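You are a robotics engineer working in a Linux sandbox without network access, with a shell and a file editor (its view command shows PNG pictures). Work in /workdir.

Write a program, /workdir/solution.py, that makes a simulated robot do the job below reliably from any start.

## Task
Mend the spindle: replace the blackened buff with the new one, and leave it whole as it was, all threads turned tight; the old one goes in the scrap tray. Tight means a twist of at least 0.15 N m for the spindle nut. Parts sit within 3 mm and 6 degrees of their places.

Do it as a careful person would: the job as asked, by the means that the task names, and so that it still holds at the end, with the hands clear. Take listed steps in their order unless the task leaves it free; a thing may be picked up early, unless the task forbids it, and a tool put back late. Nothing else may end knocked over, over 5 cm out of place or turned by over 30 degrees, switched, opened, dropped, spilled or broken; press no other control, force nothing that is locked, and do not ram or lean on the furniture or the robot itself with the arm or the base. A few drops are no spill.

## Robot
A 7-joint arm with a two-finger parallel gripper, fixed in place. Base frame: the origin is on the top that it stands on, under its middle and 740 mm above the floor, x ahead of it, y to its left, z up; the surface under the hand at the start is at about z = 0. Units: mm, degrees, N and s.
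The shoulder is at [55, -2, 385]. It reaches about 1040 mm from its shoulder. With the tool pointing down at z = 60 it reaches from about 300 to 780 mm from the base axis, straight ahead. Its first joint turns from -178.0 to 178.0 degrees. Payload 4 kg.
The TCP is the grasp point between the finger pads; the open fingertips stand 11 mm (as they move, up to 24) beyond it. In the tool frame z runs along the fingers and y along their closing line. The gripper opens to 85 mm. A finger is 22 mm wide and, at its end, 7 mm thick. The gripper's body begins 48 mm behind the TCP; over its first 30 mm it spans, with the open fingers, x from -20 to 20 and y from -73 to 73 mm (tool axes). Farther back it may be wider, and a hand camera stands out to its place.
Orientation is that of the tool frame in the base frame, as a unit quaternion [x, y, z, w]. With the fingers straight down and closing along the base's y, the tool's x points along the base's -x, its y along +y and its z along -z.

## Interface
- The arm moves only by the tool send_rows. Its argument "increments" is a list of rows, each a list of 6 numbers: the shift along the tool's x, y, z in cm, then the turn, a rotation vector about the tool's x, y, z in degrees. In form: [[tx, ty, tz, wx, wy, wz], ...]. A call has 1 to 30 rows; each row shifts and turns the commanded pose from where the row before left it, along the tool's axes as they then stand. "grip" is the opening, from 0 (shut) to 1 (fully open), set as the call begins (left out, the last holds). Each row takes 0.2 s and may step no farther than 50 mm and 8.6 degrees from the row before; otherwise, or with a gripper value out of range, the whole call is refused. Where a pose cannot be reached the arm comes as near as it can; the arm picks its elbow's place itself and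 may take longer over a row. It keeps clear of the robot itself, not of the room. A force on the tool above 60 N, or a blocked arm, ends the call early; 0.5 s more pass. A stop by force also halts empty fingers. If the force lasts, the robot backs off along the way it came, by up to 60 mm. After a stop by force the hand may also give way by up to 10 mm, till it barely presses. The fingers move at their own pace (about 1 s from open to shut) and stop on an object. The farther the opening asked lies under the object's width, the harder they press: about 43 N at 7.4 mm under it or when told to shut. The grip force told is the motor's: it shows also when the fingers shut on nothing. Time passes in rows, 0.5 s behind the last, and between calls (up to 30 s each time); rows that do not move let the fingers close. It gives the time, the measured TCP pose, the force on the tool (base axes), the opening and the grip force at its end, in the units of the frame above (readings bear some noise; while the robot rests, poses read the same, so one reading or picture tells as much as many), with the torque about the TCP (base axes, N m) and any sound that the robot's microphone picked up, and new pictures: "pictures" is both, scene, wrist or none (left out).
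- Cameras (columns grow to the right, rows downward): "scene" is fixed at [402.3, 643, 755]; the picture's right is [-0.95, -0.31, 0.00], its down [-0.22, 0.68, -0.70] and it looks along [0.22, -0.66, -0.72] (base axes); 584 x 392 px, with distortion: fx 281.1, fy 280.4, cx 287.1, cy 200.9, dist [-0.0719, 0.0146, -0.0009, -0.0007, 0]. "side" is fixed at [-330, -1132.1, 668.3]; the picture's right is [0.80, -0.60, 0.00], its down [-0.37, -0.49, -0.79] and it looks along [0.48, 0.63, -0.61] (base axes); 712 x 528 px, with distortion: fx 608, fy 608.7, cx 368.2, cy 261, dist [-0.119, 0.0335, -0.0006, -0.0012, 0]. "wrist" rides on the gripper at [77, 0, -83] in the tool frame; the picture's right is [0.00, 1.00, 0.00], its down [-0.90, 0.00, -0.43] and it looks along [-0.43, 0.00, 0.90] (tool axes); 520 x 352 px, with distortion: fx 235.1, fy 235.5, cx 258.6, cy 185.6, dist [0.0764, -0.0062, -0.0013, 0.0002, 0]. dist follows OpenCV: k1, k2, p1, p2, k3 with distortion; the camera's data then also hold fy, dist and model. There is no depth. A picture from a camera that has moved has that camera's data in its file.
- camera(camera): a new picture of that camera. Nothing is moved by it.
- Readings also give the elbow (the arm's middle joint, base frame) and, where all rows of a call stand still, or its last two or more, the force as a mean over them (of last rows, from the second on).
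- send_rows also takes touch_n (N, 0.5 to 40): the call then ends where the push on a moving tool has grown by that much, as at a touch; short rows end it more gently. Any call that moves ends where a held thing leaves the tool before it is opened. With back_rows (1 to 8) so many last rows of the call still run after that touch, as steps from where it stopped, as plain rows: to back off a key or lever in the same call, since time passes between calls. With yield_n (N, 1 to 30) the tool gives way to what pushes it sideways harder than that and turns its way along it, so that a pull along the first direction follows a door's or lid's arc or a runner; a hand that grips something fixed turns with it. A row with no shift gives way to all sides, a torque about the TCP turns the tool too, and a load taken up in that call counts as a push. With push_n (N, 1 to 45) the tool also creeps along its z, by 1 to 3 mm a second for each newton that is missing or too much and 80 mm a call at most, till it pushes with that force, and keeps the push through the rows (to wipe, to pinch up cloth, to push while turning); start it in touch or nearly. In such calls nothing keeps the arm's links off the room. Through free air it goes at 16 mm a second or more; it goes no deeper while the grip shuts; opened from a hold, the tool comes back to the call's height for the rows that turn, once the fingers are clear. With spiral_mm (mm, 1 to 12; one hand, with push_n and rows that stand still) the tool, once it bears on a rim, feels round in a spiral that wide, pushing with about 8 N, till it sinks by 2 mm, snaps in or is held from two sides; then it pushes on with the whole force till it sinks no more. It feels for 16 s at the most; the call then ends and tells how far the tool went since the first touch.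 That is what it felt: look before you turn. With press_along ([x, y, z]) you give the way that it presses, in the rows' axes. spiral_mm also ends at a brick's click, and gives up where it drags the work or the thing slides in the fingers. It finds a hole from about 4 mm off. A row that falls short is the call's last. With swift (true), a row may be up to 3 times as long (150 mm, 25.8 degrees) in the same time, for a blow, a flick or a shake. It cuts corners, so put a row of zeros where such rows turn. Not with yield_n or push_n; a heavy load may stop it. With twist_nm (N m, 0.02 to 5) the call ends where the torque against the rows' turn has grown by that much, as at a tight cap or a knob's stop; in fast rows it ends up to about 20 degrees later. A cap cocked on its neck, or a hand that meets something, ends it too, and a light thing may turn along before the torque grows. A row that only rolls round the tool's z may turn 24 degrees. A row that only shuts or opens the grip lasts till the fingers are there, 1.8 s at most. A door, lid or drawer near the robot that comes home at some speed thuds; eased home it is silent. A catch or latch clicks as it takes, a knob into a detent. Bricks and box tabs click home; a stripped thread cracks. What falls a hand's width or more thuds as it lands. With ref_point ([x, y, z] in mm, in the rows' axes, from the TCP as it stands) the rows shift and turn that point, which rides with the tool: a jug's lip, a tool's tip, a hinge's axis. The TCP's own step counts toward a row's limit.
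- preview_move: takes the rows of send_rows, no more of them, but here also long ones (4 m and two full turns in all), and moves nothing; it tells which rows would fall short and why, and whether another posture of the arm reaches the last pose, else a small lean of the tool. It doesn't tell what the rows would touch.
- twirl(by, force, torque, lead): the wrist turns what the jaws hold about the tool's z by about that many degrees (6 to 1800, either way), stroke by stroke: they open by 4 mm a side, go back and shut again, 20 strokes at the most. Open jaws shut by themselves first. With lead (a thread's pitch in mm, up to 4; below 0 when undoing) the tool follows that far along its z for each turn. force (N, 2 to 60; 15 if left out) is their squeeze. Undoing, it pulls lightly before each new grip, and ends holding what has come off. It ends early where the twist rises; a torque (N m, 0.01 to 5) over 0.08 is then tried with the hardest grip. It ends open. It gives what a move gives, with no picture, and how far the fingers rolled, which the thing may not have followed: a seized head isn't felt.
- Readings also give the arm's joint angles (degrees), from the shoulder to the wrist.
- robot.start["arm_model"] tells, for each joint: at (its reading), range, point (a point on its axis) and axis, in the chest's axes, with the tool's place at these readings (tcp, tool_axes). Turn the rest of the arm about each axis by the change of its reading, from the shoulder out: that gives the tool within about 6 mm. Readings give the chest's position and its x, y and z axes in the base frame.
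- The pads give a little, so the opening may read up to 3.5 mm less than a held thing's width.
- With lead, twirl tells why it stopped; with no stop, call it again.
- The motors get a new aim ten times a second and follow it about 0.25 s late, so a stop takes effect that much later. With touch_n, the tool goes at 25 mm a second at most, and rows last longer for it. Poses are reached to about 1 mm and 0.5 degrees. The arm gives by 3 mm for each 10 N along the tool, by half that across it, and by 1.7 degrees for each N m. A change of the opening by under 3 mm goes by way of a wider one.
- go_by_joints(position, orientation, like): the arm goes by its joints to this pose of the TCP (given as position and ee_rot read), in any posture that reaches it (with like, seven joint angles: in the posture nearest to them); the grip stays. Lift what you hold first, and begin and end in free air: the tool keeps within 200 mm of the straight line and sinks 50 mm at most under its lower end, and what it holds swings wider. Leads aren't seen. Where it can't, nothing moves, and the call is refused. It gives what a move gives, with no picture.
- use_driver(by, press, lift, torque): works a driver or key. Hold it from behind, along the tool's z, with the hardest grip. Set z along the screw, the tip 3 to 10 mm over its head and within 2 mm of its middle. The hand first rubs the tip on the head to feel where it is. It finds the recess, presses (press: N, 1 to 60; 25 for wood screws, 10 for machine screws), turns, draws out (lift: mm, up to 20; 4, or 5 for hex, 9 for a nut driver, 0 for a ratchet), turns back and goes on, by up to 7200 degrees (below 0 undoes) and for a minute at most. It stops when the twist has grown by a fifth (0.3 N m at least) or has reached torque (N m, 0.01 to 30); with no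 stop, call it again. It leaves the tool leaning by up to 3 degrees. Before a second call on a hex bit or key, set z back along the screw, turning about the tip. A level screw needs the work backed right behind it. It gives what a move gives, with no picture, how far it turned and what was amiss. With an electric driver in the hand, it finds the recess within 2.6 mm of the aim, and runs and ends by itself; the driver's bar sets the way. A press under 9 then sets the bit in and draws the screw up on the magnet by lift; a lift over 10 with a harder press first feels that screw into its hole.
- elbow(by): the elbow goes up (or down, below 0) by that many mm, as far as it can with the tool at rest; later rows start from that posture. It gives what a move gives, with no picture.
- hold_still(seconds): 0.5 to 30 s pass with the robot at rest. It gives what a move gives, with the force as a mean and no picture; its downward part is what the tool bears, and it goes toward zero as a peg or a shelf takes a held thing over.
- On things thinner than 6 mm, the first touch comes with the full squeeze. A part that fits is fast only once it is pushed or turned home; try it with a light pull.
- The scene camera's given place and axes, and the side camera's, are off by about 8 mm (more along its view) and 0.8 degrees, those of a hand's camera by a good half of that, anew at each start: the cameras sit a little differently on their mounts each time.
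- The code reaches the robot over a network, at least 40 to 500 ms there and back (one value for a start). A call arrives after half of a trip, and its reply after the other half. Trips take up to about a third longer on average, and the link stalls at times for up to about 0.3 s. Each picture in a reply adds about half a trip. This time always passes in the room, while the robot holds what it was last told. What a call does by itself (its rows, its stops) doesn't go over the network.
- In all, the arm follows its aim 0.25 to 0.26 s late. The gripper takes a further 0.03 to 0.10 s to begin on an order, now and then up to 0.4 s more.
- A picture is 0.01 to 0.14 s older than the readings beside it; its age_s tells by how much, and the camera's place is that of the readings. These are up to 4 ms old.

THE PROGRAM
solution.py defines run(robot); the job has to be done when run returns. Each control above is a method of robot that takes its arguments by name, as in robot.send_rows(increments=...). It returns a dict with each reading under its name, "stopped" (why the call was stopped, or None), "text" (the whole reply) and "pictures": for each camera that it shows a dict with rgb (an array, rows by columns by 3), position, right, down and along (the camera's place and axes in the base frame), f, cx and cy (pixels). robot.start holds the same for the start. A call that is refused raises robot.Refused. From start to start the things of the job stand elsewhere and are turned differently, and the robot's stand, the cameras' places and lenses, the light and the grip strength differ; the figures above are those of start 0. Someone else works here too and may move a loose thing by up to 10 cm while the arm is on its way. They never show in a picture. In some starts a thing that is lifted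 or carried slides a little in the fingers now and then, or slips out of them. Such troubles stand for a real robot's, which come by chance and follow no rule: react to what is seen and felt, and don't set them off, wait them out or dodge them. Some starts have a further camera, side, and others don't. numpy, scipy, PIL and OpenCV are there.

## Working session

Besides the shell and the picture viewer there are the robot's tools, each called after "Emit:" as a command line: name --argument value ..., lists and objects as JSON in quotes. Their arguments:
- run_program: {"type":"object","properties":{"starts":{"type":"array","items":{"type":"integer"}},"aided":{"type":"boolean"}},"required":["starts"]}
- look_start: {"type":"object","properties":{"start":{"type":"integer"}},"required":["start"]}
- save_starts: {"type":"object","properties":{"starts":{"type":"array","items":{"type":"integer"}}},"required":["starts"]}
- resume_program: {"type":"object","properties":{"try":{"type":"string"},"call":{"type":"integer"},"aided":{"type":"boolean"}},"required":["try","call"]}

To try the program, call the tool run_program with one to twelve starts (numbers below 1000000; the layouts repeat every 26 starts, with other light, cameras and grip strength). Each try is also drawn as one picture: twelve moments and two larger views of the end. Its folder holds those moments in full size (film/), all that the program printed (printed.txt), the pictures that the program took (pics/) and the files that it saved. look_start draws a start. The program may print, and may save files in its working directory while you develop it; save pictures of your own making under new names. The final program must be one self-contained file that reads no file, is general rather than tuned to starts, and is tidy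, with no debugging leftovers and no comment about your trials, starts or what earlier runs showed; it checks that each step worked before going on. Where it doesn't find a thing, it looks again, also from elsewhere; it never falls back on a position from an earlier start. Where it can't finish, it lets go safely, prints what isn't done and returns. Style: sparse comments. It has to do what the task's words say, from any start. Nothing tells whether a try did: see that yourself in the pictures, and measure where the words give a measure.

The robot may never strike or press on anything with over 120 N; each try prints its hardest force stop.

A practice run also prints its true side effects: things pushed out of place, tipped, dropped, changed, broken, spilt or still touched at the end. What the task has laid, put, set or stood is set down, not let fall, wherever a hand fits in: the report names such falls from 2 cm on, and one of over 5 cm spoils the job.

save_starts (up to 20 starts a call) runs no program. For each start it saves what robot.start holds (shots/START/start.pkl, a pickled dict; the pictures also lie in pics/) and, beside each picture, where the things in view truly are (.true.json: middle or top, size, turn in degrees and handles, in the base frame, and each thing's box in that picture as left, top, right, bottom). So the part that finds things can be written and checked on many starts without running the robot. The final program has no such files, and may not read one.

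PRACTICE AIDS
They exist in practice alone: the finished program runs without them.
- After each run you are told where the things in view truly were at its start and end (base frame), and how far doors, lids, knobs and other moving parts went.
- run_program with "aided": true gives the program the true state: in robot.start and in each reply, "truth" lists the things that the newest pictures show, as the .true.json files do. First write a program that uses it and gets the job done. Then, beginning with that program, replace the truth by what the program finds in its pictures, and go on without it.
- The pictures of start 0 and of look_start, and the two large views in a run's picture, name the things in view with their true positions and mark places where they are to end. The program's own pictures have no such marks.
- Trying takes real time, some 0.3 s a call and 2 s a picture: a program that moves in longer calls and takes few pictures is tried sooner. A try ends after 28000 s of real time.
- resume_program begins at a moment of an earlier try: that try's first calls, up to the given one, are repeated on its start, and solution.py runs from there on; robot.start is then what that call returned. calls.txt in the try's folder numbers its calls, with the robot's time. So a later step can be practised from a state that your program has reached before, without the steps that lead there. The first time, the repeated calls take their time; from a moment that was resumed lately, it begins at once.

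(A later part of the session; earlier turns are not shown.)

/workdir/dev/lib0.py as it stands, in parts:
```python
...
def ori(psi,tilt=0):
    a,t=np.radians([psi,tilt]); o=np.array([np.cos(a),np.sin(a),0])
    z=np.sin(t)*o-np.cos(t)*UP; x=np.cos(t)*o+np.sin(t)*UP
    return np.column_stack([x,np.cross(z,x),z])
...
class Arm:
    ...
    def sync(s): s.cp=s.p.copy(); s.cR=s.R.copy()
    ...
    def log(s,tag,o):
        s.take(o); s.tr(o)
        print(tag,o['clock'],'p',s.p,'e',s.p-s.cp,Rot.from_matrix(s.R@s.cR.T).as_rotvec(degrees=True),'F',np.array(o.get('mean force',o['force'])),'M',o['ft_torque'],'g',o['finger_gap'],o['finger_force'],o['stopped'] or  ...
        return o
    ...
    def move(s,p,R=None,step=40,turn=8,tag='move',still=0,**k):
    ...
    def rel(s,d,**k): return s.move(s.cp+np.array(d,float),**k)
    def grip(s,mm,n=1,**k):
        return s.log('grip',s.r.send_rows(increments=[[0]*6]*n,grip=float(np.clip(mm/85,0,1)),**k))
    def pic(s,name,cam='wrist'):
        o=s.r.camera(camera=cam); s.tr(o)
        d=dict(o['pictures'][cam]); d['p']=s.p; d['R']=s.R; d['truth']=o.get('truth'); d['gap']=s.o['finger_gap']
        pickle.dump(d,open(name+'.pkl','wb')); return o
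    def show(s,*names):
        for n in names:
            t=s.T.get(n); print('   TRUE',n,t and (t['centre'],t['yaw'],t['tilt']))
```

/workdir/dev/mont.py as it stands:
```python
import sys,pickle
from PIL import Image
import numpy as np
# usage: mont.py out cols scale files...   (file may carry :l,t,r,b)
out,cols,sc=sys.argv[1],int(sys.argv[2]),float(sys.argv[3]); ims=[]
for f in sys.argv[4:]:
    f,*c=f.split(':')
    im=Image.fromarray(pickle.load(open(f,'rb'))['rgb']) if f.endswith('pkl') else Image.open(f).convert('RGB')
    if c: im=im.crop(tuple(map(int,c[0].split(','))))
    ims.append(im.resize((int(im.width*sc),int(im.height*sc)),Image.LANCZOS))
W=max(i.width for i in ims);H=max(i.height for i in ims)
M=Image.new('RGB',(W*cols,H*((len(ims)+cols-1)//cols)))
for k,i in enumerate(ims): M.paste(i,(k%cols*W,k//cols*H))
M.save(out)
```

```bash
cd /workdir; cut -c1-400 $(ls -d runs/* | tail -1)/printed.txt
```

```text
move 3.4 p [ 129.1 -566.6  220.8] e [-0.9 -0.6  0.8] [ 0.1  0.2 -0. ] F [0.1 0.7 0.6] M [-0.03, -0.03, 0.0] g 42.9 0.0  
move 5.0 p [ 130.6 -566.3  169.6] e [ 0.6 -0.3 -0.4] [ 0.1  0.2 -0.1] F [0.3 0.9 0. ] M [0.0, 0.01, -0.01] g 42.9 0.1  
grip 6.8 p [ 130.3 -566.2  169.7] e [ 0.3 -0.2 -0.3] [ 0.1  0.2 -0.1] F [0.  0.  0.2] M [0.01, 0.0, 0.01] g 17.0 43.1  
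move 8.3 p [ 130.2 -566.5  182.1] e [ 0.2 -0.5  0.1] [ 0.1  0.2 -0.1] F [-0.4 -0.6 -0.3] M [-0.01, 0.02, -0.03] g 17.0 42.9  {'heard': 'pop'}
move 9.2 p [ 130.3 -566.6  219.7] e [ 0.3 -0.6 -2.3] [ 0.1  0.2 -0.1] F [ 0.7  0.7 -0.5] M [0.0, 0.01, 0.0] g 17.0 42.4  
move 10.8 p [  21.1 -482.2  220.8] e [ 1.1 -2.2  0.8] [-0.1  0.1 -0.2] F [-0.3 -0.8 -1. ] M [-0.02, 0.02, 0.0] g 17.0 42.5  
move 12.6 p [  19.2 -480.    41.2] e [-0.8  0.   1.2] [ 0.  -0.2 -0. ] F [-0.8 -0.2  0. ] M [-0.03, -0.02, -0.02] g 17.0 42.8  
move 15.2 p [  19.6 -480.1   26.2] e [-0.4 -0.1  6.2] [ 0.  -0.2 -0. ] F [0.2 0.  0. ] M [0.05, -0.02, -0.01] g 17.0 43.2 stopped in row 9: the force on the tool changed by as much as was asked; the commanded pose now lies on the row's line, as far along as the tool got {'stopped in row 9': "the force on the tool changed by as much as was asked; the commanded pose now lies on the row's line, as fa
move 16.5 p [  19.6 -480.2   26.2] e [ 0.  -0.1  0. ] [ 0.  -0.2 -0. ] F [-0.1  0.2  0.4] M [0.02, 0.01, 0.03] g 17.0 42.8  
grip 17.9 p [  19.6 -480.2   26.1] e [ 0.  -0.1 -0.1] [ 0.1 -0.1 -0.2] F [-0.1 -0.3  0.1] M [-0.03, -0.02, -0.02] g 40.4 0.0  
move 19.2 p [  19.  -479.8   85.1] e [-0.6  0.3 -1.1] [ 0.  -0.2 -0. ] F [0.1 0.1 0.2] M [-0.02, 0.01, -0.01] g 40.4 0.0  
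   TRUE tip cap ([20.0, -480.0, 10.0], -116.0, 0)
move 21.1 p [  20.6 -481.8  219.5] e [ 0.6 -1.8 -0.5] [-0.1 -0.1 -0.1] F [ 0.5  0.8 -1.1] M [-0.03, 0.02, 0.02] g 40.4 0.0  
move 22.6 p [ 131.5 -566.5  218.3] e [ 1.5 -0.5 -1.7] [ 0.2  0.  -0.1] F [ 0.7 -0.3  0.9] M [0.03, 0.03, 0.01] g 40.4 0.2  
move 24.4 p [ 130.1 -565.8  153.2] e [0.1 0.2 0.2] [ 0.  -0.2 -0.2] F [ 0.3 -0.2 -0.3] M [-0.03, -0.03, 0.03] g 40.4 0.0  
grip 26.5 p [ 130.3 -565.7  153.2] e [0.3 0.3 0.2] [ 0.  -0.2 -0.2] F [0.3 0.1 0. ] M [0.01, 0.01, -0.03] g 27.7 41.7  
grip 27.7 p [ 130.3 -565.7  153.1] e [0.3 0.3 0.1] [ 0.  -0.2 -0.2] F [ 0.1 -0.1  0.1] M [0.0, 0.04, 0.01] g 34.6 0.1  
twirl 63.9 p [ 130.4 -566.   154.1] e [0.4 0.  1.1] [ -0.3   0.5 179. ] F [0.1 0.1 0.1] M [0.0, -0.02, 0.0] g 41.2 0.0  {'fingers rolled': -360.0, 'strokes': 4}
   TRUE spindle nut ([130.0, -566.0, 136.0], -110.0, 0)
[-105.8, 59.2, -46.7, 77.0, 44.9, 62.4, 154.6]
clock: 63.9
position: [130.4, -566.0, 154.1]
ee_rot: [0.63, 0.777, -0.001, 0.003]
force: [0.5, -0.7, 0.5]
mean force: [0.09, 0.05, 0.08]
ft_torque: [0.0, -0.02, 0.0]
finger_gap: 41.2
finger_force: 0.0
joint angles: [-105.8, 59.2, -46.7, 77.0, 44.9, 62.4, 154.6]
elbow: [-45.5, -342.4, 602.3]
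chest position: [-0.1, 0.1, 384.8]
chest axes: [[1.0, 0.0, 0.0], [0.0, 1.0, 0.0], [0.0, 0.0, 1.0]]
fingers rolled: -360.0
strokes: 4
twirl 102.4 p [ 130.1 -565.5  155.8] e [-0.3  0.5  1.7] [ 0.1 -0.2  0. ] F [-0.   0.1  0.2] M [-0.02, 0.01, 0.0] g 41.2 0.1  {'fingers rolled': -360.0, 'strokes': 3}
   TRUE spindle nut ([130.0, -566.0, 137.0], -109.0, 0)
[-103.0, 56.4, -39.4, 77.3, 37.7, 59.2, 159.0]
twirl 140.5 p [ 130.2 -566.5  158.1] e [ 0.1 -1.   2.3] [0.2 0.1 0.1] F [ 0.   0.  -0.1] M [0.01, 0.01, 0.03] g 41.2 0.1  {'fingers rolled': -360.0, 'strokes': 3}
   TRUE spindle nut ([130.0, -566.0, 138.0], -109.0, 0)
[-101.0, 55.1, -35.2, 76.8, 33.4, 58.4, 162.0]
twirl 179.0 p [ 130.3 -565.9  159.8] e [0.1 0.6 1.7] [0.1 0.3 0. ] F [ 0.  -0.2 -0.1] M [-0.02, -0.03, 0.01] g 41.2 0.0  {'fingers rolled': -360.0, 'strokes': 3}
   TRUE spindle nut ([130.0, -566.0, 139.0], -108.0, 0)
[-99.6, 54.3, -32.5, 76.6, 30.9, 58.0, 163.5]
```

```bash
cd /workdir/dev && cat > e3.py <<'E'
def run(robot):
    A=Arm(robot)
    for i in range(5):
        o=robot.twirl(by=-720,force=30,lead=-1.25); A.log('twirl',o); A.sync(); A.pic('c%d'%i); A.show('spindle nut'); print(o['joint angles'])
        if o['finger_force']>5: break
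    print(o['text'])
    A.rel([0,0,10],step=2,touch_n=8); A.pic('d0'); A.show('spindle nut')
    A.rel([0,0,15],step=2,touch_n=8); A.pic('d1'); A.show('spindle nut'); A.pic('d1s','side')
E
cat lib0.py e3.py > ../solution.py
```

```text
(no output)
```

Emit:
resume_program --try "004_start0" --call 26 --aided true

```text
start 0: the program ran to its end; ended at 515 s after 15 calls; force stops 0; side effects: none; picture: runs/005_start0/film.png
truly, at the start (base frame, mm): spindle stand middle [130.0, -566.0, 77.0], turned -116.0 degrees; green abrasive wheel middle [130.0, -566.0, 46.0], turned -116.0 degrees; buff middle [104.0, -414.0, 15.0], turned 135.0 degrees; stitched cotton wheel middle [130.0, -566.0, 105.0], turned -116.0 degrees; clamp flange middle [130.0, -566.0, 120.0], turned -116.0 degrees; spindle nut middle [130.0, -566.0, 134.0], turned -116.0 degrees; tip cap middle [130.0, -566.0, 153.0], turned -116.0 degrees; blackened buff middle [130.0, -566.0, 74.0], turned -116.0 degrees; worn tray top [43.0, -777.0, 4.0], turned -102.0 degrees; spindle leaflet middle [367.0, -573.0, 133.0], turned -91.0 degrees; spares board middle [79.0, -294.0, 9.0], turned -72.0 degrees
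truly, at the end (base frame, mm): spindle stand middle [130.0, -566.0, 77.0], turned -116.0 degrees; green abrasive wheel middle [130.0, -566.0, 46.0], turned -116.0 degrees; buff middle [104.0, -414.0, 15.0], turned 135.0 degrees; stitched cotton wheel middle [130.0, -566.0, 105.0], turned -116.0 degrees; clamp flange middle [130.0, -566.0, 120.0], turned -116.0 degrees; spindle nut middle [130.0, -566.0, 142.0], turned 84.0 degrees; tip cap middle [20.0, -480.0, 10.0], turned -116.0 degrees; blackened buff middle [130.0, -566.0, 74.0], turned -116.0 degrees; worn tray top [43.0, -777.0, 4.0], turned -102.0 degrees; spindle leaflet middle [367.0, -573.0, 133.0], turned -91.0 degrees; scrap tray middle [43.0, -777.0, 15.0], turned -102.0 degrees; spares board middle [79.0, -294.0, 9.0], turned -72.0 degrees
twirl 251.3 p [ 130.5 -565.8  163.7] e [0.3 0.  3.9] [-0.4  0.4 -0.4] F [-0.1 -0.1 -0. ] M [-0.02, 0.0, 0.0] g 41.3 0.1  {'fingers rolled': -720.0, 'strokes': 5}
   TRUE spindle nut ([130.0, -566.0, 142.0], -109.0, 0)
[-98.5, 53.2, -30.6, 77.1, 29.5, 57.3, 163.8]
twirl 331.0 p [ 129.7 -565.4  165.2] e [-0.8  0.4  1.5] [  -1.2   -1.6 -126.2] F [ 0.1 -0.  -0.1] M [0.03, 0.02, 0.0] g 40.9 0.1 it turns too hard, or the strokes slip, at about 0.59 N m {'fingers rolled': -434.0, 'strokes': 8}
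   TRUE spindle nut ([130.0, -566.0, 142.0], 79.0, 0)
[-83.6, 48.3, -1.4, 78.9, 1.9, 51.9, 56.9]
twirl 382.4 p [ 129.7 -566.2  166. ] e [ 0.  -0.8  0.8] [ 0.1  1.5 60.2] F [0.1 0.2 0. ] M [0.02, -0.03, 0.03] g 41.7 0.0 it turns too hard, or the strokes slip, at about 0.56 N m {'fingers rolled': -189.0, 'strokes': 7}
   TRUE spindle nut ([130.0, -566.0, 142.0], 80.0, 0)
[-90.9, 49.4, -15.2, 78.8, 15.6, 52.6, 107.3]
twirl 446.4 p [ 130.  -565.2  168.6] e [0.3 1.  2.6] [ 0.7  1.3 69.1] F [-0.1 -0.   0.1] M [-0.04, 0.0, 0.01] g 41.7 0.1  {'fingers rolled': -611.0, 'strokes': 5}
   TRUE spindle nut ([130.0, -566.0, 142.0], 84.0, 0)
[-99.0, 52.3, -31.0, 78.2, 29.9, 56.5, 166.5]
twirl 509.5 p [ 130.2 -565.5  170. ] e [ 0.2 -0.3  1.4] [ 0.1 -0.1 -0.4] F [-0.1 -0.2  0.3] M [0.0, 0.01, 0.01] g 41.7 0.0  {'fingers rolled': -541.0, 'strokes': 5}
   TRUE spindle nut ([130.0, -566.0, 142.0], 84.0, 0)
[-98.7, 52.0, -30.3, 78.1, 29.0, 56.4, 166.7]
clock: 509.5
position: [130.2, -565.5, 170.0]
ee_rot: [0.613, 0.79, -0.009, 0.005]
force: [-0.9, 0.2, -0.8]
mean force: [-0.12, -0.16, 0.33]
ft_torque: [0.0, 0.01, 0.01]
finger_gap: 41.7
finger_force: 0.0
joint angles: [-98.7, 52.0, -30.3, 78.1, 29.0, 56.4, 166.7]
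elbow: [4.3, -324.6, 646.4]
chest position: [-0.1, 0.1, 384.8]
chest axes: [[1.0, 0.0, 0.0], [0.0, 1.0, 0.0], [0.0, 0.0, 1.0]]
fingers rolled: -541.0
strokes: 5
move 511.6 p [ 130.8 -565.2  180.1] e [0.6 0.3 0.1] [0. 0. 0.] F [0.1 0.5 0.3] M [0.01, -0.01, 0.02] g 41.7 0.1  
   TRUE spindle nut ([130.0, -566.0, 142.0], 84.0, 0)
move 514.4 p [ 131.  -565.2  195.5] e [0.8 0.3 0.5] [0. 0. 0.] F [-0.7  0.5  0.6] M [0.01, 0.0, 0.0] g 41.7 0.0  
   TRUE spindle nut ([130.0, -566.0, 142.0], 84.0, 0)
```

```bash
cd /workdir; ls runs; cut -c1-400 $(ls -d runs/* | tail -1)/printed.txt
```

```text
003_start0
004_start0
005_start0
twirl 251.3 p [ 130.5 -565.8  163.7] e [0.3 0.  3.9] [-0.4  0.4 -0.4] F [-0.1 -0.1 -0. ] M [-0.02, 0.0, 0.0] g 41.3 0.1  {'fingers rolled': -720.0, 'strokes': 5}
   TRUE spindle nut ([130.0, -566.0, 142.0], -109.0, 0)
[-98.5, 53.2, -30.6, 77.1, 29.5, 57.3, 163.8]
twirl 331.0 p [ 129.7 -565.4  165.2] e [-0.8  0.4  1.5] [  -1.2   -1.6 -126.2] F [ 0.1 -0.  -0.1] M [0.03, 0.02, 0.0] g 40.9 0.1 it turns too hard, or the strokes slip, at about 0.59 N m {'fingers rolled': -434.0, 'strokes': 8}
   TRUE spindle nut ([130.0, -566.0, 142.0], 79.0, 0)
[-83.6, 48.3, -1.4, 78.9, 1.9, 51.9, 56.9]
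twirl 382.4 p [ 129.7 -566.2  166. ] e [ 0.  -0.8  0.8] [ 0.1  1.5 60.2] F [0.1 0.2 0. ] M [0.02, -0.03, 0.03] g 41.7 0.0 it turns too hard, or the strokes slip, at about 0.56 N m {'fingers rolled': -189.0, 'strokes': 7}
   TRUE spindle nut ([130.0, -566.0, 142.0], 80.0, 0)
[-90.9, 49.4, -15.2, 78.8, 15.6, 52.6, 107.3]
twirl 446.4 p [ 130.  -565.2  168.6] e [0.3 1.  2.6] [ 0.7  1.3 69.1] F [-0.1 -0.   0.1] M [-0.04, 0.0, 0.01] g 41.7 0.1  {'fingers rolled': -611.0, 'strokes': 5}
   TRUE spindle nut ([130.0, -566.0, 142.0], 84.0, 0)
[-99.0, 52.3, -31.0, 78.2, 29.9, 56.5, 166.5]
twirl 509.5 p [ 130.2 -565.5  170. ] e [ 0.2 -0.3  1.4] [ 0.1 -0.1 -0.4] F [-0.1 -0.2  0.3] M [0.0, 0.01, 0.01] g 41.7 0.0  {'fingers rolled': -541.0, 'strokes': 5}
   TRUE spindle nut ([130.0, -566.0, 142.0], 84.0, 0)
[-98.7, 52.0, -30.3, 78.1, 29.0, 56.4, 166.7]
clock: 509.5
position: [130.2, -565.5, 170.0]
ee_rot: [0.613, 0.79, -0.009, 0.005]
force: [-0.9, 0.2, -0.8]
mean force: [-0.12, -0.16, 0.33]
ft_torque: [0.0, 0.01, 0.01]
finger_gap: 41.7
finger_force: 0.0
joint angles: [-98.7, 52.0, -30.3, 78.1, 29.0, 56.4, 166.7]
elbow: [4.3, -324.6, 646.4]
chest position: [-0.1, 0.1, 384.8]
chest axes: [[1.0, 0.0, 0.0], [0.0, 1.0, 0.0], [0.0, 0.0, 1.0]]
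fingers rolled: -541.0
strokes: 5
move 511.6 p [ 130.8 -565.2  180.1] e [0.6 0.3 0.1] [0. 0. 0.] F [0.1 0.5 0.3] M [0.01, -0.01, 0.02] g 41.7 0.1  
   TRUE spindle nut ([130.0, -566.0, 142.0], 84.0, 0)
move 514.4 p [ 131.  -565.2  195.5] e [0.8 0.3 0.5] [0. 0. 0.] F [-0.7  0.5  0.6] M [0.01, 0.0, 0.0] g 41.7 0.0  
   TRUE spindle nut ([130.0, -566.0, 142.0], 84.0, 0)
```

```bash
cd /workdir; R=runs/005_start0; ls -l --time-style=full-iso $R runs/004_start0 | cut -c30-120 | grep -E "pkl|solution|printed"; python3 dev/mont.py z.png 4 3 runs/004_start0/b1.pkl:190,130,330,290 $R/c0.pkl:190,130,330,290 $R/c1.pkl:190,130,330,290 $R/c4.pkl:190,130,330,290 $R/d0.pkl:190,130,330,290 $R/d1.pkl:190,130,330,290 $R/d1s.pkl:320,170,460,330; cat $R/calls.txt | tail -18
```

```text
61 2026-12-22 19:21:04.863138854 +0000 b0.pkl
61 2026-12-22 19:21:09.467689203 +0000 b1.pkl
61 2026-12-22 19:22:48.488857634 +0000 c0.pkl
61 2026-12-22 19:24:58.837637069 +0000 c1.pkl
61 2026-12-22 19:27:13.923034236 +0000 c2.pkl
61 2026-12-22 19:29:29.907126952 +0000 c3.pkl
29 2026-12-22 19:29:29.907126952 +0000 printed.txt
84 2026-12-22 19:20:32.743686033 +0000 solution.py
461 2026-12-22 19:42:12.422554341 +0000 c0.pkl
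461 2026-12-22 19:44:22.181608075 +0000 c1.pkl
461 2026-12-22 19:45:57.927858981 +0000 c2.pkl
461 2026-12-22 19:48:02.956590498 +0000 c3.pkl
461 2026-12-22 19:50:17.967021841 +0000 c4.pkl
461 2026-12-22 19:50:20.757132815 +0000 d0.pkl
461 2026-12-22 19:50:24.011007369 +0000 d1.pkl
149 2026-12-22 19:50:26.450079188 +0000 d1s.pkl
200 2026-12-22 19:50:24.011007369 +0000 printed.txt
163 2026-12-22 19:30:47.036836143 +0000 solution.py
24 140.8 s camera
25 179.0 s twirl
26 179.2 s camera
27 251.3 s twirl
28 251.5 s camera
29 331.0 s twirl
30 331.2 s camera
31 382.4 s twirl
32 382.6 s camera
33 446.4 s twirl
34 446.6 s camera
35 509.5 s twirl
36 509.8 s camera
37 511.6 s send_rows
38 511.9 s camera
39 514.4 s send_rows
40 514.6 s camera
41 515.0 s camera
```

View /workdir/z.png

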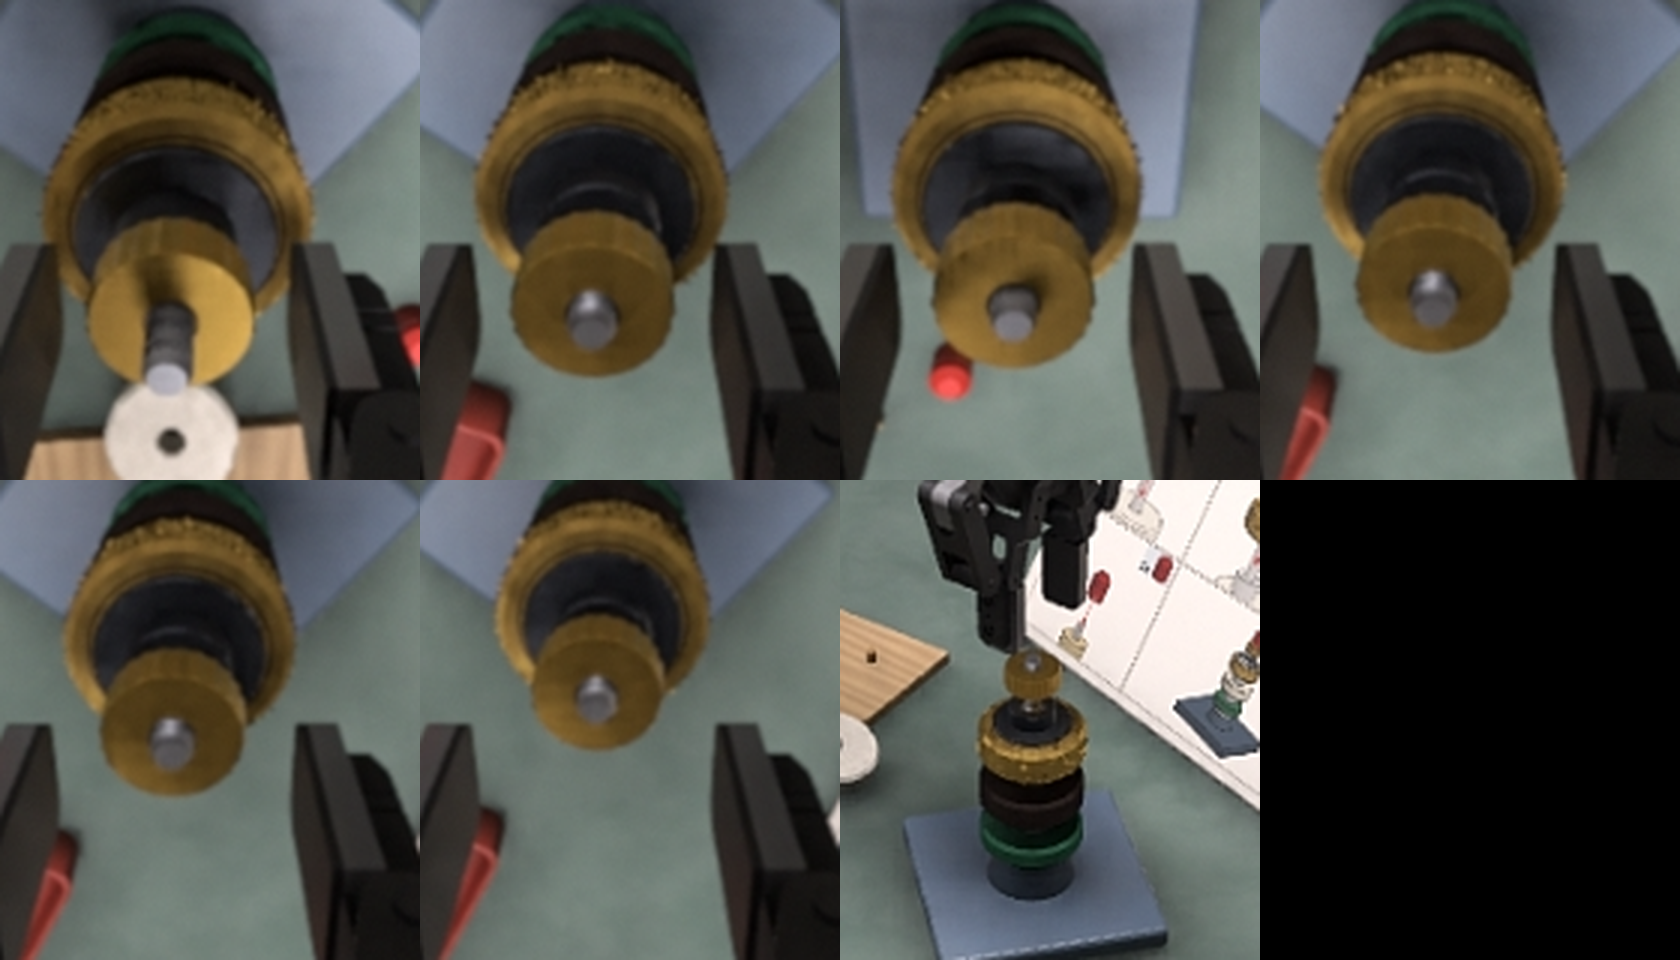

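```bash
cd /workdir/dev && cat >> lib0.py <<'E'
def roll(A,deg,lift=0,pre=0,**k):
    n=int(np.ceil(abs(deg)/24))
    rows=[[0]*6]*pre+([[0,0,-lift/10,0,0,0]] if lift else [])+[[0,0,0,0,0,deg/n]]*n
    A.cp=A.cp-lift*A.cR[:,2]; A.cR=A.cR@Rot.from_rotvec([0,0,deg],degrees=True).as_matrix()
    o=A.r.send_rows(increments=rows,**k); A.log('roll',o); print('     q',o['joint angles'])
    if o['stopped']: A.cR=A.R.copy()
    return o
E
cat > e4.py <<'E'
def run(robot):
    A=Arm(robot)
    S=np.array(A.T['spindle stand']['centre'],float); S[2]=0
    psi=np.degrees(np.arctan2(S[1],S[0])); R=ori(psi); out=R[:,0]; lat=R[:,1]
    A.move(S+[0,0,220],R,grip=.5)
    A.move(S+[0,0,170],step=15); A.grip(0,1)
    A.rel([0,0,12],step=3); A.rel([0,0,40])
    P=np.array([20,-480,0.])
    A.move(P+[0,0,220]); A.move(P+[0,0,32]); A.move(P+[0,0,20],step=2,touch_n=3)
    A.grip(40)
    A.move(P+[0,0,220]); A.move(S+[0,0,220]); A.move(S+[0,0,152.5],step=15); A.pic('b1')
    roll(A,120)
    for i in range(13):
        o=roll(A,-240,lift=2.5,pre=1,grip=20/85,twist_nm=.45 if i else 1.0)
        if i>7: A.pic('c%d'%i); A.show('spindle nut')
        if i>7 and (abs(o['force'][2])<1.5 or o['stopped']): break
        roll(A,240,lift=-2.5+.83,pre=1,grip=36/85)
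    A.rel([0,0,0],still=2)
    A.rel([0,0,3],step=1,still=2); A.pic('d0'); A.show('spindle nut')
E
cat lib0.py e4.py > ../solution.py
```

```text
(no output)
```

Emit:
run_program --starts '[0]' --aided true

```text
start 0: the program ran to its end; ended at 113 s after 35 calls; force stops 0; side effects: spindle nut is still touched; picture: runs/006_start0/film.png
truly, at the start (base frame, mm): spindle stand middle [130.0, -566.0, 77.0], turned -116.0 degrees; green abrasive wheel middle [130.0, -566.0, 46.0], turned -116.0 degrees; buff middle [104.0, -414.0, 15.0], turned 135.0 degrees; stitched cotton wheel middle [130.0, -566.0, 105.0], turned -116.0 degrees; clamp flange middle [130.0, -566.0, 120.0], turned -116.0 degrees; spindle nut middle [130.0, -566.0, 134.0], turned -116.0 degrees; tip cap middle [130.0, -566.0, 153.0], turned -116.0 degrees; blackened buff middle [130.0, -566.0, 74.0], turned -116.0 degrees; worn tray top [43.0, -777.0, 4.0], turned -102.0 degrees; spindle leaflet middle [367.0, -573.0, 133.0], turned -91.0 degrees; spares board middle [79.0, -294.0, 9.0], turned -72.0 degrees
truly, at the end (base frame, mm): spindle stand middle [130.0, -566.0, 77.0], turned -116.0 degrees; green abrasive wheel middle [130.0, -566.0, 46.0], turned -116.0 degrees; buff middle [104.0, -414.0, 15.0], turned 135.0 degrees; stitched cotton wheel middle [130.0, -566.0, 105.0], turned -116.0 degrees; clamp flange middle [130.0, -566.0, 120.0], turned -116.0 degrees; spindle nut middle [131.0, -566.0, 146.0], turned -108.0 degrees; tip cap middle [20.0, -480.0, 10.0], turned -116.0 degrees; blackened buff middle [130.0, -566.0, 74.0], turned -116.0 degrees; worn tray top [43.0, -777.0, 4.0], turned -102.0 degrees; spindle leaflet middle [367.0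, -573.0, 133.0], turned -91.0 degrees; scrap tray middle [43.0, -777.0, 15.0], turned -102.0 degrees; spares board middle [79.0, -294.0, 9.0], turned -72.0 degrees

roll 53.0 p [ 130.9 -566.4  155.4] e [ 0.9 -0.4  0.4] [-0.2  0.  -0.2] F [0.9 0.3 0.1] M [0.0, -0.02, 0.0] g 36.4 0.1  
     q [-53.9, 62.2, 60.9, 79.5, -55.3, 70.1, -77.5]
roll 57.8 p [ 130.  -566.2  155.9] e [ 0.  -0.2 -1.6] [ 0.  -0.1  0.2] F [ 0.9 -0.9 -7.2] M [-0.07, -0.03, 0.01] g 27.1 41.5  
     q [-108.4, 62.5, -54.7, 76.4, 51.7, 67.1, 92.2]
roll 63.0 p [ 129.6 -565.9  156. ] e [-0.4  0.1  0.2] [ 0.1 -0.  -0.2] F [0.  0.2 0.8] M [-0.03, -0.03, -0.01] g 36.5 0.1  
     q [-55.7, 60.1, 56.3, 79.2, -51.2, 67.7, -79.4]
roll 67.9 p [ 130.5 -565.6  157.3] e [ 0.5  0.4 -1. ] [ 0.  -0.1  0.4] F [ 3.   2.  -3.8] M [0.03, -0.01, -0.02] g 27.0 32.9  
     q [-109.8, 64.5, -59.3, 76.4, 55.7, 69.6, 90.2]
roll 73.5 p [ 130.3 -566.1  156.8] e [ 0.3 -0.1  0.1] [-0.1 -0.1 -0.2] F [-0.2  0.1  0.7] M [0.03, 0.0, -0.02] g 36.5 0.0  
     q [-54.0, 62.2, 61.2, 79.4, -55.5, 70.4, -77.2]
roll 78.3 p [ 130.4 -565.7  157.5] e [ 0.4  0.3 -1.7] [0.1 0.  0.1] F [ 1.1  2.3 -4.8] M [0.03, -0.04, -0.01] g 27.1 36.4  
     q [-107.7, 61.5, -52.8, 76.4, 49.9, 66.2, 93.0]
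roll 83.9 p [ 130.9 -565.6  157.1] e [ 0.9  0.4 -0.4] [ 0.1 -0.   0. ] F [-0.4 -0.2  0.7] M [0.02, 0.02, -0.03] g 35.9 0.0  
     q [-53.8, 62.4, 61.4, 79.2, -55.4, 70.9, -77.1]
roll 88.8 p [ 130.1 -566.   158. ] e [ 0.1  0.  -2. ] [-0.3  0.  -0. ] F [-0.1  0.2 -7.4] M [-0.06, 0.04, 0.02] g 27.1 32.8  
     q [-107.7, 61.3, -52.6, 76.7, 49.9, 65.8, 92.7]
roll 94.0 p [ 130.4 -566.2  158.6] e [ 0.4 -0.2  0.3] [-0.3  0.1 -0.2] F [-0.1 -0.2  0.4] M [0.03, -0.04, 0.01] g 35.7 0.1  
     q [-53.7, 62.2, 61.6, 79.5, -55.6, 70.6, -77.2]
roll 98.8 p [ 130.3 -565.7  159.4] e [ 0.3  0.3 -1.4] [-0.   0.1  0. ] F [ 1.1  0.3 -3.2] M [-0.02, 0.08, 0.04] g 27.1 33.0  
     q [-107.7, 61.1, -52.6, 76.5, 49.6, 66.0, 92.9]
roll 104.0 p [ 130.7 -565.   159.3] e [0.7 1.  0.2] [-0.2 -0.1 -0.1] F [ 0.9 -0.1 -0.2] M [-0.01, -0.01, -0.03] g 36.4 0.1  
     q [-53.6, 62.0, 61.7, 79.7, -55.6, 70.6, -76.9]
roll 109.3 p [ 130.5 -566.2  161.4] e [ 0.5 -0.2 -0.2] [-0.   0.1  0.1] F [-0.2  0.4 -0.1] M [-0.04, 0.0, -0.01] g 26.7 33.3  
     q [-109.9, 64.7, -60.5, 76.1, 56.5, 70.9, 89.5]
   TRUE spindle nut ([130.0, -566.0, 143.0], -108.0, 0)
move 111.0 p [ 130.6 -566.2  161.2] e [ 0.6 -0.2 -0.4] [-0.   0.1  0.1] F [-0.   0.3 -0.5] M [0.01, 0.03, 0.0] g 26.7 33.7  
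move 112.8 p [ 130.9 -565.8  164.1] e [ 0.9  0.2 -0.5] [-0.   0.1  0.1] F [ 0.2  0.1 -0.3] M [0.01, -0.04, 0.0] g 26.7 32.9  
   TRUE spindle nut ([131.0, -566.0, 146.0], -108.0, 0)
```

```bash
cd /workdir; cut -c1-300 $(ls -d runs/* | tail -1)/printed.txt | tail -n +13
```

```text
roll 23.4 p [ 130.9 -566.   151.7] e [ 0.9  0.  -0.8] [-0.1 -0.1  0. ] F [ 0.8 -0.6 -0.8] M [0.02, 0.02, 0.01] g 40.2 0.0  
     q [-53.2, 63.8, 63.5, 79.6, -57.9, 71.6, -75.8]
roll 28.2 p [ 129.8 -566.3  154. ] e [-0.2 -0.3 -1. ] [-0.1  0.1  0.1] F [ 0.1  0.1 -6. ] M [0.01, 0.1, 0.06] g 27.4 42.1  
     q [-109.4, 64.1, -57.9, 76.8, 55.2, 68.5, 90.0]
roll 33.3 p [ 129.8 -566.3  153.9] e [-0.2 -0.3  0.6] [ 0.   0.  -0.1] F [-1.2  0.3 -0.8] M [-0.03, -0.05, -0.03] g 37.1 0.0  
     q [-55.8, 60.2, 55.8, 79.2, -51.0, 67.3, -79.6]
roll 38.1 p [ 130.2 -566.1  155.4] e [ 0.2 -0.1 -0.4] [ 0.  -0.1  0. ] F [ 1.2 -0.1 -3. ] M [-0.04, -0.01, 0.02] g 27.7 41.7  
     q [-109.8, 64.8, -59.4, 76.3, 56.1, 69.7, 89.8]
roll 42.6 p [ 131.1 -566.4  154.2] e [ 1.1 -0.4  0. ] [-0.1  0.  -0.1] F [ 0.   0.8 -0.2] M [-0.02, 0.02, 0.02] g 36.6 0.1  
     q [-56.8, 59.0, 53.0, 79.2, -48.6, 65.6, -81.1]
roll 47.5 p [ 130.1 -566.3  156.2] e [ 0.1 -0.3 -0.5] [-0.2  0.3  0.1] F [-2.2 -0.2 -4.1] M [-0.01, 0.11, -0.03] g 27.8 41.2  
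     q [-109.7, 64.5, -59.2, 76.7, 56.4, 69.5, 89.4]
roll 53.0 p [ 130.9 -566.4  155.4] e [ 0.9 -0.4  0.4] [-0.2  0.  -0.2] F [0.9 0.3 0.1] M [0.0, -0.02, 0.0] g 36.4 0.1  
     q [-53.9, 62.2, 60.9, 79.5, -55.3, 70.1, -77.5]
roll 57.8 p [ 130.  -566.2  155.9] e [ 0.  -0.2 -1.6] [ 0.  -0.1  0.2] F [ 0.9 -0.9 -7.2] M [-0.07, -0.03, 0.01] g 27.1 41.5  
     q [-108.4, 62.5, -54.7, 76.4, 51.7, 67.1, 92.2]
roll 63.0 p [ 129.6 -565.9  156. ] e [-0.4  0.1  0.2] [ 0.1 -0.  -0.2] F [0.  0.2 0.8] M [-0.03, -0.03, -0.01] g 36.5 0.1  
     q [-55.7, 60.1, 56.3, 79.2, -51.2, 67.7, -79.4]
roll 67.9 p [ 130.5 -565.6  157.3] e [ 0.5  0.4 -1. ] [ 0.  -0.1  0.4] F [ 3.   2.  -3.8] M [0.03, -0.01, -0.02] g 27.0 32.9  
     q [-109.8, 64.5, -59.3, 76.4, 55.7, 69.6, 90.2]
roll 73.5 p [ 130.3 -566.1  156.8] e [ 0.3 -0.1  0.1] [-0.1 -0.1 -0.2] F [-0.2  0.1  0.7] M [0.03, 0.0, -0.02] g 36.5 0.0  
     q [-54.0, 62.2, 61.2, 79.4, -55.5, 70.4, -77.2]
roll 78.3 p [ 130.4 -565.7  157.5] e [ 0.4  0.3 -1.7] [0.1 0.  0.1] F [ 1.1  2.3 -4.8] M [0.03, -0.04, -0.01] g 27.1 36.4  
     q [-107.7, 61.5, -52.8, 76.4, 49.9, 66.2, 93.0]
roll 83.9 p [ 130.9 -565.6  157.1] e [ 0.9  0.4 -0.4] [ 0.1 -0.   0. ] F [-0.4 -0.2  0.7] M [0.02, 0.02, -0.03] g 35.9 0.0  
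     q [-53.8, 62.4, 61.4, 79.2, -55.4, 70.9, -77.1]
roll 88.8 p [ 130.1 -566.   158. ] e [ 0.1  0.  -2. ] [-0.3  0.  -0. ] F [-0.1  0.2 -7.4] M [-0.06, 0.04, 0.02] g 27.1 32.8  
     q [-107.7, 61.3, -52.6, 76.7, 49.9, 65.8, 92.7]
roll 94.0 p [ 130.4 -566.2  158.6] e [ 0.4 -0.2  0.3] [-0.3  0.1 -0.2] F [-0.1 -0.2  0.4] M [0.03, -0.04, 0.01] g 35.7 0.1  
     q [-53.7, 62.2, 61.6, 79.5, -55.6, 70.6, -77.2]
roll 98.8 p [ 130.3 -565.7  159.4] e [ 0.3  0.3 -1.4] [-0.   0.1  0. ] F [ 1.1  0.3 -3.2] M [-0.02, 0.08, 0.04] g 27.1 33.0  
     q [-107.7, 61.1, -52.6, 76.5, 49.6, 66.0, 92.9]
roll 104.0 p [ 130.7 -565.   159.3] e [0.7 1.  0.2] [-0.2 -0.1 -0.1] F [ 0.9 -0.1 -0.2] M [-0.01, -0.01, -0.03] g 36.4 0.1  
     q [-53.6, 62.0, 61.7, 79.7, -55.6, 70.6, -76.9]
roll 109.3 p [ 130.5 -566.2  161.4] e [ 0.5 -0.2 -0.2] [-0.   0.1  0.1] F [-0.2  0.4 -0.1] M [-0.04, 0.0, -0.01] g 26.7 33.3  
     q [-109.9, 64.7, -60.5, 76.1, 56.5, 70.9, 89.5]
   TRUE spindle nut ([130.0, -566.0, 143.0], -108.0, 0)
move 111.0 p [ 130.6 -566.2  161.2] e [ 0.6 -0.2 -0.4] [-0.   0.1  0.1] F [-0.   0.3 -0.5] M [0.01, 0.03, 0.0] g 26.7 33.7  
move 112.8 p [ 130.9 -565.8  164.1] e [ 0.9  0.2 -0.5] [-0.   0.1  0.1] F [ 0.2  0.1 -0.3] M [0.01, -0.04, 0.0] g 26.7 32.9  
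   TRUE spindle nut ([131.0, -566.0, 146.0], -108.0, 0)
```

```bash
cd /workdir/dev && cat > e5.py <<'E'
def run(robot):
    A=Arm(robot)
    S=np.array([130,-566,0.])
    psi=np.degrees(np.arctan2(S[1],S[0])); R=ori(psi); out=R[:,0]; lat=R[:,1]
    A.cp=np.array([130,-566,164.5]); A.cR=R@Rot.from_rotvec([0,0,-120],degrees=True).as_matrix()
    A.rel([0,0,25],step=5); A.move(S+[0,0,215],R)
    def park(P,zc,w,name):
        P=np.array([*P,0.])
        A.pic('h_'+name)
        A.move(P+[0,0,215]); A.move(P+[0,0,zc+8]); A.move(P+[0,0,zc-4],step=2,touch_n=3)
        A.grip(w+14); A.rel([0,0,70]); A.pic('p_'+name); A.show(name)
        A.move(P+[0,0,215]); A.move(S+[0,0,215]); A.pic('s_'+name)
    park((10,-530),26,27,'spindle nut')
    A.move(S+[0,0,143],step=15,grip=40/85); A.grip(0); A.pic('g_fl'); A.rel([0,0,50],step=5);  A.move(S+[0,0,215])
    park((0,-580),29,24,'clamp flange')
    A.move(S+[0,0,119],step=15,grip=70/85); A.grip(44); A.pic('g_co'); A.rel([0,0,70],step=7);  A.move(S+[0,0,215])
    park((-10,-645),23,52,'stitched cotton wheel')
    A.move(S+[0,0,115],step=15,grip=1); A.pic('g_sp0')
    A.move(S+[0,0,85],step=2,touch_n=4); A.rel([0,0,0],still=2); A.pic('palm'); A.pic('palms','side')
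    A.move(S+[0,0,115]); A.grip(40)
    A.move(S+[0,0,100],step=2,touch_n=4); A.rel([0,0,2]); A.grip(0); A.pic('g_sp'); A.rel([0,0,80],step=7);  A.move(S+[0,0,215])
    park((240,-470),26,24,'wheel spacer')
    print(A.T)
E
cat lib0.py e5.py > ../solution.py; sed -i 's/for k,v in o.items() if k not in SKIP}/for k,v in o.items() if k not in SKIP and not k.startswith("stopped in")}/; s/o\[.stopped.\] or ..,/(o["stopped"] or "")[:70],/' lib0.py; cat lib0.py e5.py > ../solution.py
```

```text
(no output)
```

Emit:
resume_program --try "006_start0" --call 35 --aided true

```text
start 0: the program ran to its end; ended at 202 s after 66 calls; force stops 0; side effects: none; picture: runs/007_start0/film.png
truly, at the start (base frame, mm): spindle stand middle [130.0, -566.0, 77.0], turned -116.0 degrees; green abrasive wheel middle [130.0, -566.0, 46.0], turned -116.0 degrees; buff middle [104.0, -414.0, 15.0], turned 135.0 degrees; stitched cotton wheel middle [130.0, -566.0, 105.0], turned -116.0 degrees; clamp flange middle [130.0, -566.0, 120.0], turned -116.0 degrees; spindle nut middle [130.0, -566.0, 134.0], turned -116.0 degrees; tip cap middle [130.0, -566.0, 153.0], turned -116.0 degrees; blackened buff middle [130.0, -566.0, 74.0], turned -116.0 degrees; worn tray top [43.0, -777.0, 4.0], turned -102.0 degrees; spindle leaflet middle [367.0, -573.0, 133.0], turned -91.0 degrees; spares board middle [79.0, -294.0, 9.0], turned -72.0 degrees
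truly, at the end (base frame, mm): spindle stand middle [130.0, -566.0, 77.0], turned -116.0 degrees; green abrasive wheel middle [130.0, -566.0, 46.0], turned -116.0 degrees; buff middle [104.0, -414.0, 15.0], turned 135.0 degrees; wheel spacer middle [240.0, -469.0, 7.0], turned -116.0 degrees; stitched cotton wheel middle [-9.0, -646.0, 9.0], turned -115.0 degrees; clamp flange middle [0.0, -580.0, 6.0], turned -116.0 degrees; spindle nut middle [10.0, -530.0, 8.0], turned 133.0 degrees; tip cap middle [20.0, -480.0, 10.0], turned -116.0 degrees; blackened buff middle [130.0, -566.0, 74.0], turned -116.0 degrees; worn tray top [43.0, -777.0, 4.0], turned -102.0 degrees; spindle leaflet middle [367.0, -573.0, 133.0], turned -91.0 degrees; scrap tray middle [43.0, -777.0, 15.0], turned -102.0 degrees; spares board middle [79.0, -294.0, 9.0], turned -72.0 degrees
1  0.   0. ] [0.  0.  0.1] F [ 0.1 -0.   0.1] M [0.0, -0.01, -0.01] g 37.6 0.0  
move 197.8 p [ 239.4 -471.8   96. ] e [-0.6 -1.9 -0.4] [-0.1 -0.1  0. ] F [ 0.4  0.3 -0.1] M [-0.01, -0.02, -0.01] g 37.6 0.1  
   TRUE wheel spacer ([240.0, -469.0, 7.0], -116.0, 0)
move 199.6 p [ 240.1 -470.9  216.6] e [ 0.1 -0.9  1.6] [-0.1 -0.1  0.1] F [0.  0.3 0.4] M [-0.01, -0.01, 0.04] g 37.6 0.0  
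move 201.9 p [ 129.6 -565.4  215.3] e [-0.4  0.6  0.3] [0.  0.  0.1] F [ 0.2  0.1 -1. ] M [0.01, 0.0, 0.03] g 37.6 0.1  
{'spindle stand': {'name': 'spindle stand', 'centre': [130.0, -566.0, 77.0], 'size': [120.0, 120.0, 155.0], 'yaw': -116.0, 'tilt': 0, 'foot_top_z': [0.0, 155.0]}, 'green abrasive wheel': {'name': 'green abrasive wheel', 'centre': [130.0, -566.0, 46.0], 'size': [52.0, 52.0, 12.0], 'yaw': -116.0, 'tilt': 0, 'foot_top_z': [40.0, 52.0]}, 'buff': {'name': 'buff', 'centre': [104.0, -414.0, 15.0], 'size': [52.0, 52.0, 16.0], 'yaw': 135.0, 'tilt': 18, 'foot_top_z': [-3.0, 33.0]}, 'stitched cotton wheel': {'name': 'stitched cotton wheel', 'centre': [-9.0, -646.0, 9.0], 'size': [52.0, 52.0, 18.0], 'yaw': -115.0, 'tilt': 0, 'foot_top_z': [0.0, 18.0]}, 'clamp flange': {'name': 'clamp flange', 'centre': [0.0, -580.0, 6.0], 'size': [39.0, 39.0, 12.0], 'yaw': -116.0, 'tilt': 0, 'foot_top_z': [0.0, 12.0]}, 'spindle nut': {'name': 'spindle nut', 'centre': [10.0, -530.0, 8.0], 'size': [27.0, 27.0, 15.0], 'yaw': 133.0, 'tilt': 0, 'foot_top_z': [0.0, 15.0]}, 'tip cap': {'name': 'tip cap', 'centre': [20.0, -480.0, 10.0], 'size': [18.0, 18.0, 20.0], 'yaw': -116.0, 'tilt': 0, 'foot_top_z': [0.0, 20.0]}, 'blackened buff': {'name': 'blackened buff', 'centre': [130.0, -566.0, 74.0], 'size': [52.0, 52.0, 16.0], 'yaw': -116.0, 'tilt': 0, 'foot_top_z': [66.0, 82.0]}, 'worn tray': {'name': 'worn tray', 'top': [43.0, -777.0, 4.0], 'size': [124.0, 124.0], 'yaw': -102.0}, 'spindle leaflet': {'name': 'spindle leaflet', 'centre': [367.0, -573.0, 133.0], 'size': [420.0, 193.0, 265.0], 'yaw': -91.0, 'tilt': 0, 'foot_top_z': [0.0, 265.0]}, 'scrap tray': {'name': 'scrap tray', 'centre': [43.0, -777.0, 15.0], 'size': [130.0, 130.0, 30.0], 'yaw': -102.0, 'tilt': 0, 'foot_top_z': [0.0, 30.0]},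 'spares board': {'name': 'spares board', 'centre': [79.0, -294.0, 9.0], 'size': [230.0, 230.0, 17.0], 'yaw': -72.0, 'tilt': 0, 'foot_top_z': [0.0, 17.0]}, 'wheel spacer': {'name': 'wheel spacer', 'centre': [240.0, -469.0, 7.0], 'size': [23.0, 24.0, 14.0], 'yaw': -116.0, 'tilt': 0, 'foot_top_z': [0.0, 14.0]}}
```

```bash
cd /workdir; cut -c1-200 $(ls -d runs/* | tail -1)/printed.txt | grep -E "grip|stopped|TRUE|heard|reach"
```

```text
move 124.6 p [   9.7 -530.1   25.6] e [-0.3 -0.1  3.6] [ 0.  -0.2  0.1] F [-0.2 -0.5  0.5] M [0.0, -0.04, 0.02] g 26.9 33.1 stopped in row 6: the force on the tool changed by as much as was aske 
grip 126.2 p [   9.7 -530.1   25.6] e [0. 0. 0.] [ 0.  -0.2  0.1] F [-0.  -0.1  0.2] M [-0.04, 0.0, 0.01] g 41.3 0.1  
   TRUE spindle nut ([10.0, -530.0, 8.0], 133.0, 0)
grip 134.7 p [ 130.2 -566.   143.9] e [0.2 0.  0.9] [-0.1 -0.1  0.1] F [0.2 0.4 0.2] M [0.03, 0.0, 0.02] g 24.2 42.8  
move 144.4 p [   0.3 -579.4   30. ] e [0.3 0.6 5. ] [-0.2 -0.   0.1] F [1.  0.3 0.3] M [0.01, -0.01, 0.0] g 24.2 42.7 stopped in row 5: the force on the tool changed by as much as was aske 
grip 145.6 p [   0.3 -579.3   29.9] e [ 0.   0.1 -0.1] [-0.1 -0.1  0.1] F [ 0.  -0.2  0.3] M [0.0, -0.02, -0.01] g 37.5 0.0  
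   TRUE clamp flange ([0.0, -580.0, 6.0], -116.0, 0)
grip 154.9 p [ 129.5 -565.7  119.8] e [-0.5  0.3  0.8] [ 0.  -0.3  0.1] F [0.8 0.3 0.2] M [0.03, -0.09, -0.03] g 53.7 42.3  
move 165.2 p [  -9.6 -644.9   23.8] e [0.4 0.1 4.8] [-0.1 -0.1  0.1] F [0.2 0.1 0.1] M [0.02, -0.02, 0.02] g 53.7 42.0 stopped in row 6: the force on the tool changed by as much as was aske 
grip 166.3 p [  -8.8 -645.3   23.7] e [ 0.8 -0.4 -0.1] [-0.1 -0.3  0.1] F [0.1 0.2 0.1] M [0.01, 0.03, 0.0] g 66.7 0.0  
   TRUE stitched cotton wheel ([-9.0, -646.0, 9.0], -115.0, 0)
move 176.2 p [ 130.2 -565.3  106.6] e [ 0.2  0.7 21.6] [0.  0.  0.1] F [-0.1  1.6  1.9] M [-0.02, -0.02, 0.0] g 85.2 0.0 stopped in row 7: the force on the tool changed by as much as was aske 
grip 180.8 p [ 129.2 -566.4  114.9] e [-0.8 -0.4 -0.1] [0.  0.  0.1] F [ 0.   0.1 -0. ] M [0.01, 0.01, 0.02] g 40.7 0.1  
move 182.9 p [ 129.9 -567.2  106.5] e [-0.1 -1.2  6.5] [0.  0.  0.1] F [-0.8  1.   1.4] M [0.0, -0.04, -0.01] g 40.7 0.1 stopped in row 7: the force on the tool changed by as much as was aske 
grip 185.4 p [ 130.  -567.4  108.4] e [ 0.1 -0.2 -0.1] [0.  0.  0.1] F [-0.   0.1  0. ] M [0.0, -0.01, 0.0] g 24.0 42.7  
move 195.6 p [ 240.  -469.9   26.4] e [0.  0.1 4.4] [0.  0.  0.1] F [-0.2  0.4  0.3] M [0.0, 0.02, 0.03] g 24.0 42.7 stopped in row 6: the force on the tool changed by as much as was aske 
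grip 196.7 p [ 239.9 -469.9   26.4] e [-0.1  0.   0. ] [0.  0.  0.1] F [ 0.1 -0.   0.1] M [0.0, -0.01, -0.01] g 37.6 0.0  
   TRUE wheel spacer ([240.0, -469.0, 7.0], -116.0, 0)
```

```bash
cd /workdir; R=runs/007_start0; cp -r $R /tmp/r7; cd $R; C=:170,90,350,310; python3 ../../dev/mont.py ../../z.png 5 2.1 "h_spindle nut.pkl$C" "h_clamp flange.pkl$C" "h_stitched cotton wheel.pkl$C" "h_wheel spacer.pkl$C" "palm.pkl$C" "p_spindle nut.pkl$C" "p_clamp flange.pkl$C" "p_stitched cotton wheel.pkl$C" "p_wheel spacer.pkl$C" palms.pkl:300,130,480,350 "s_spindle nut.pkl$C" "s_clamp flange.pkl$C" "s_stitched cotton wheel.pkl$C" "s_wheel spacer.pkl$C" g_sp.pkl$C
```

```text
(no output)
```

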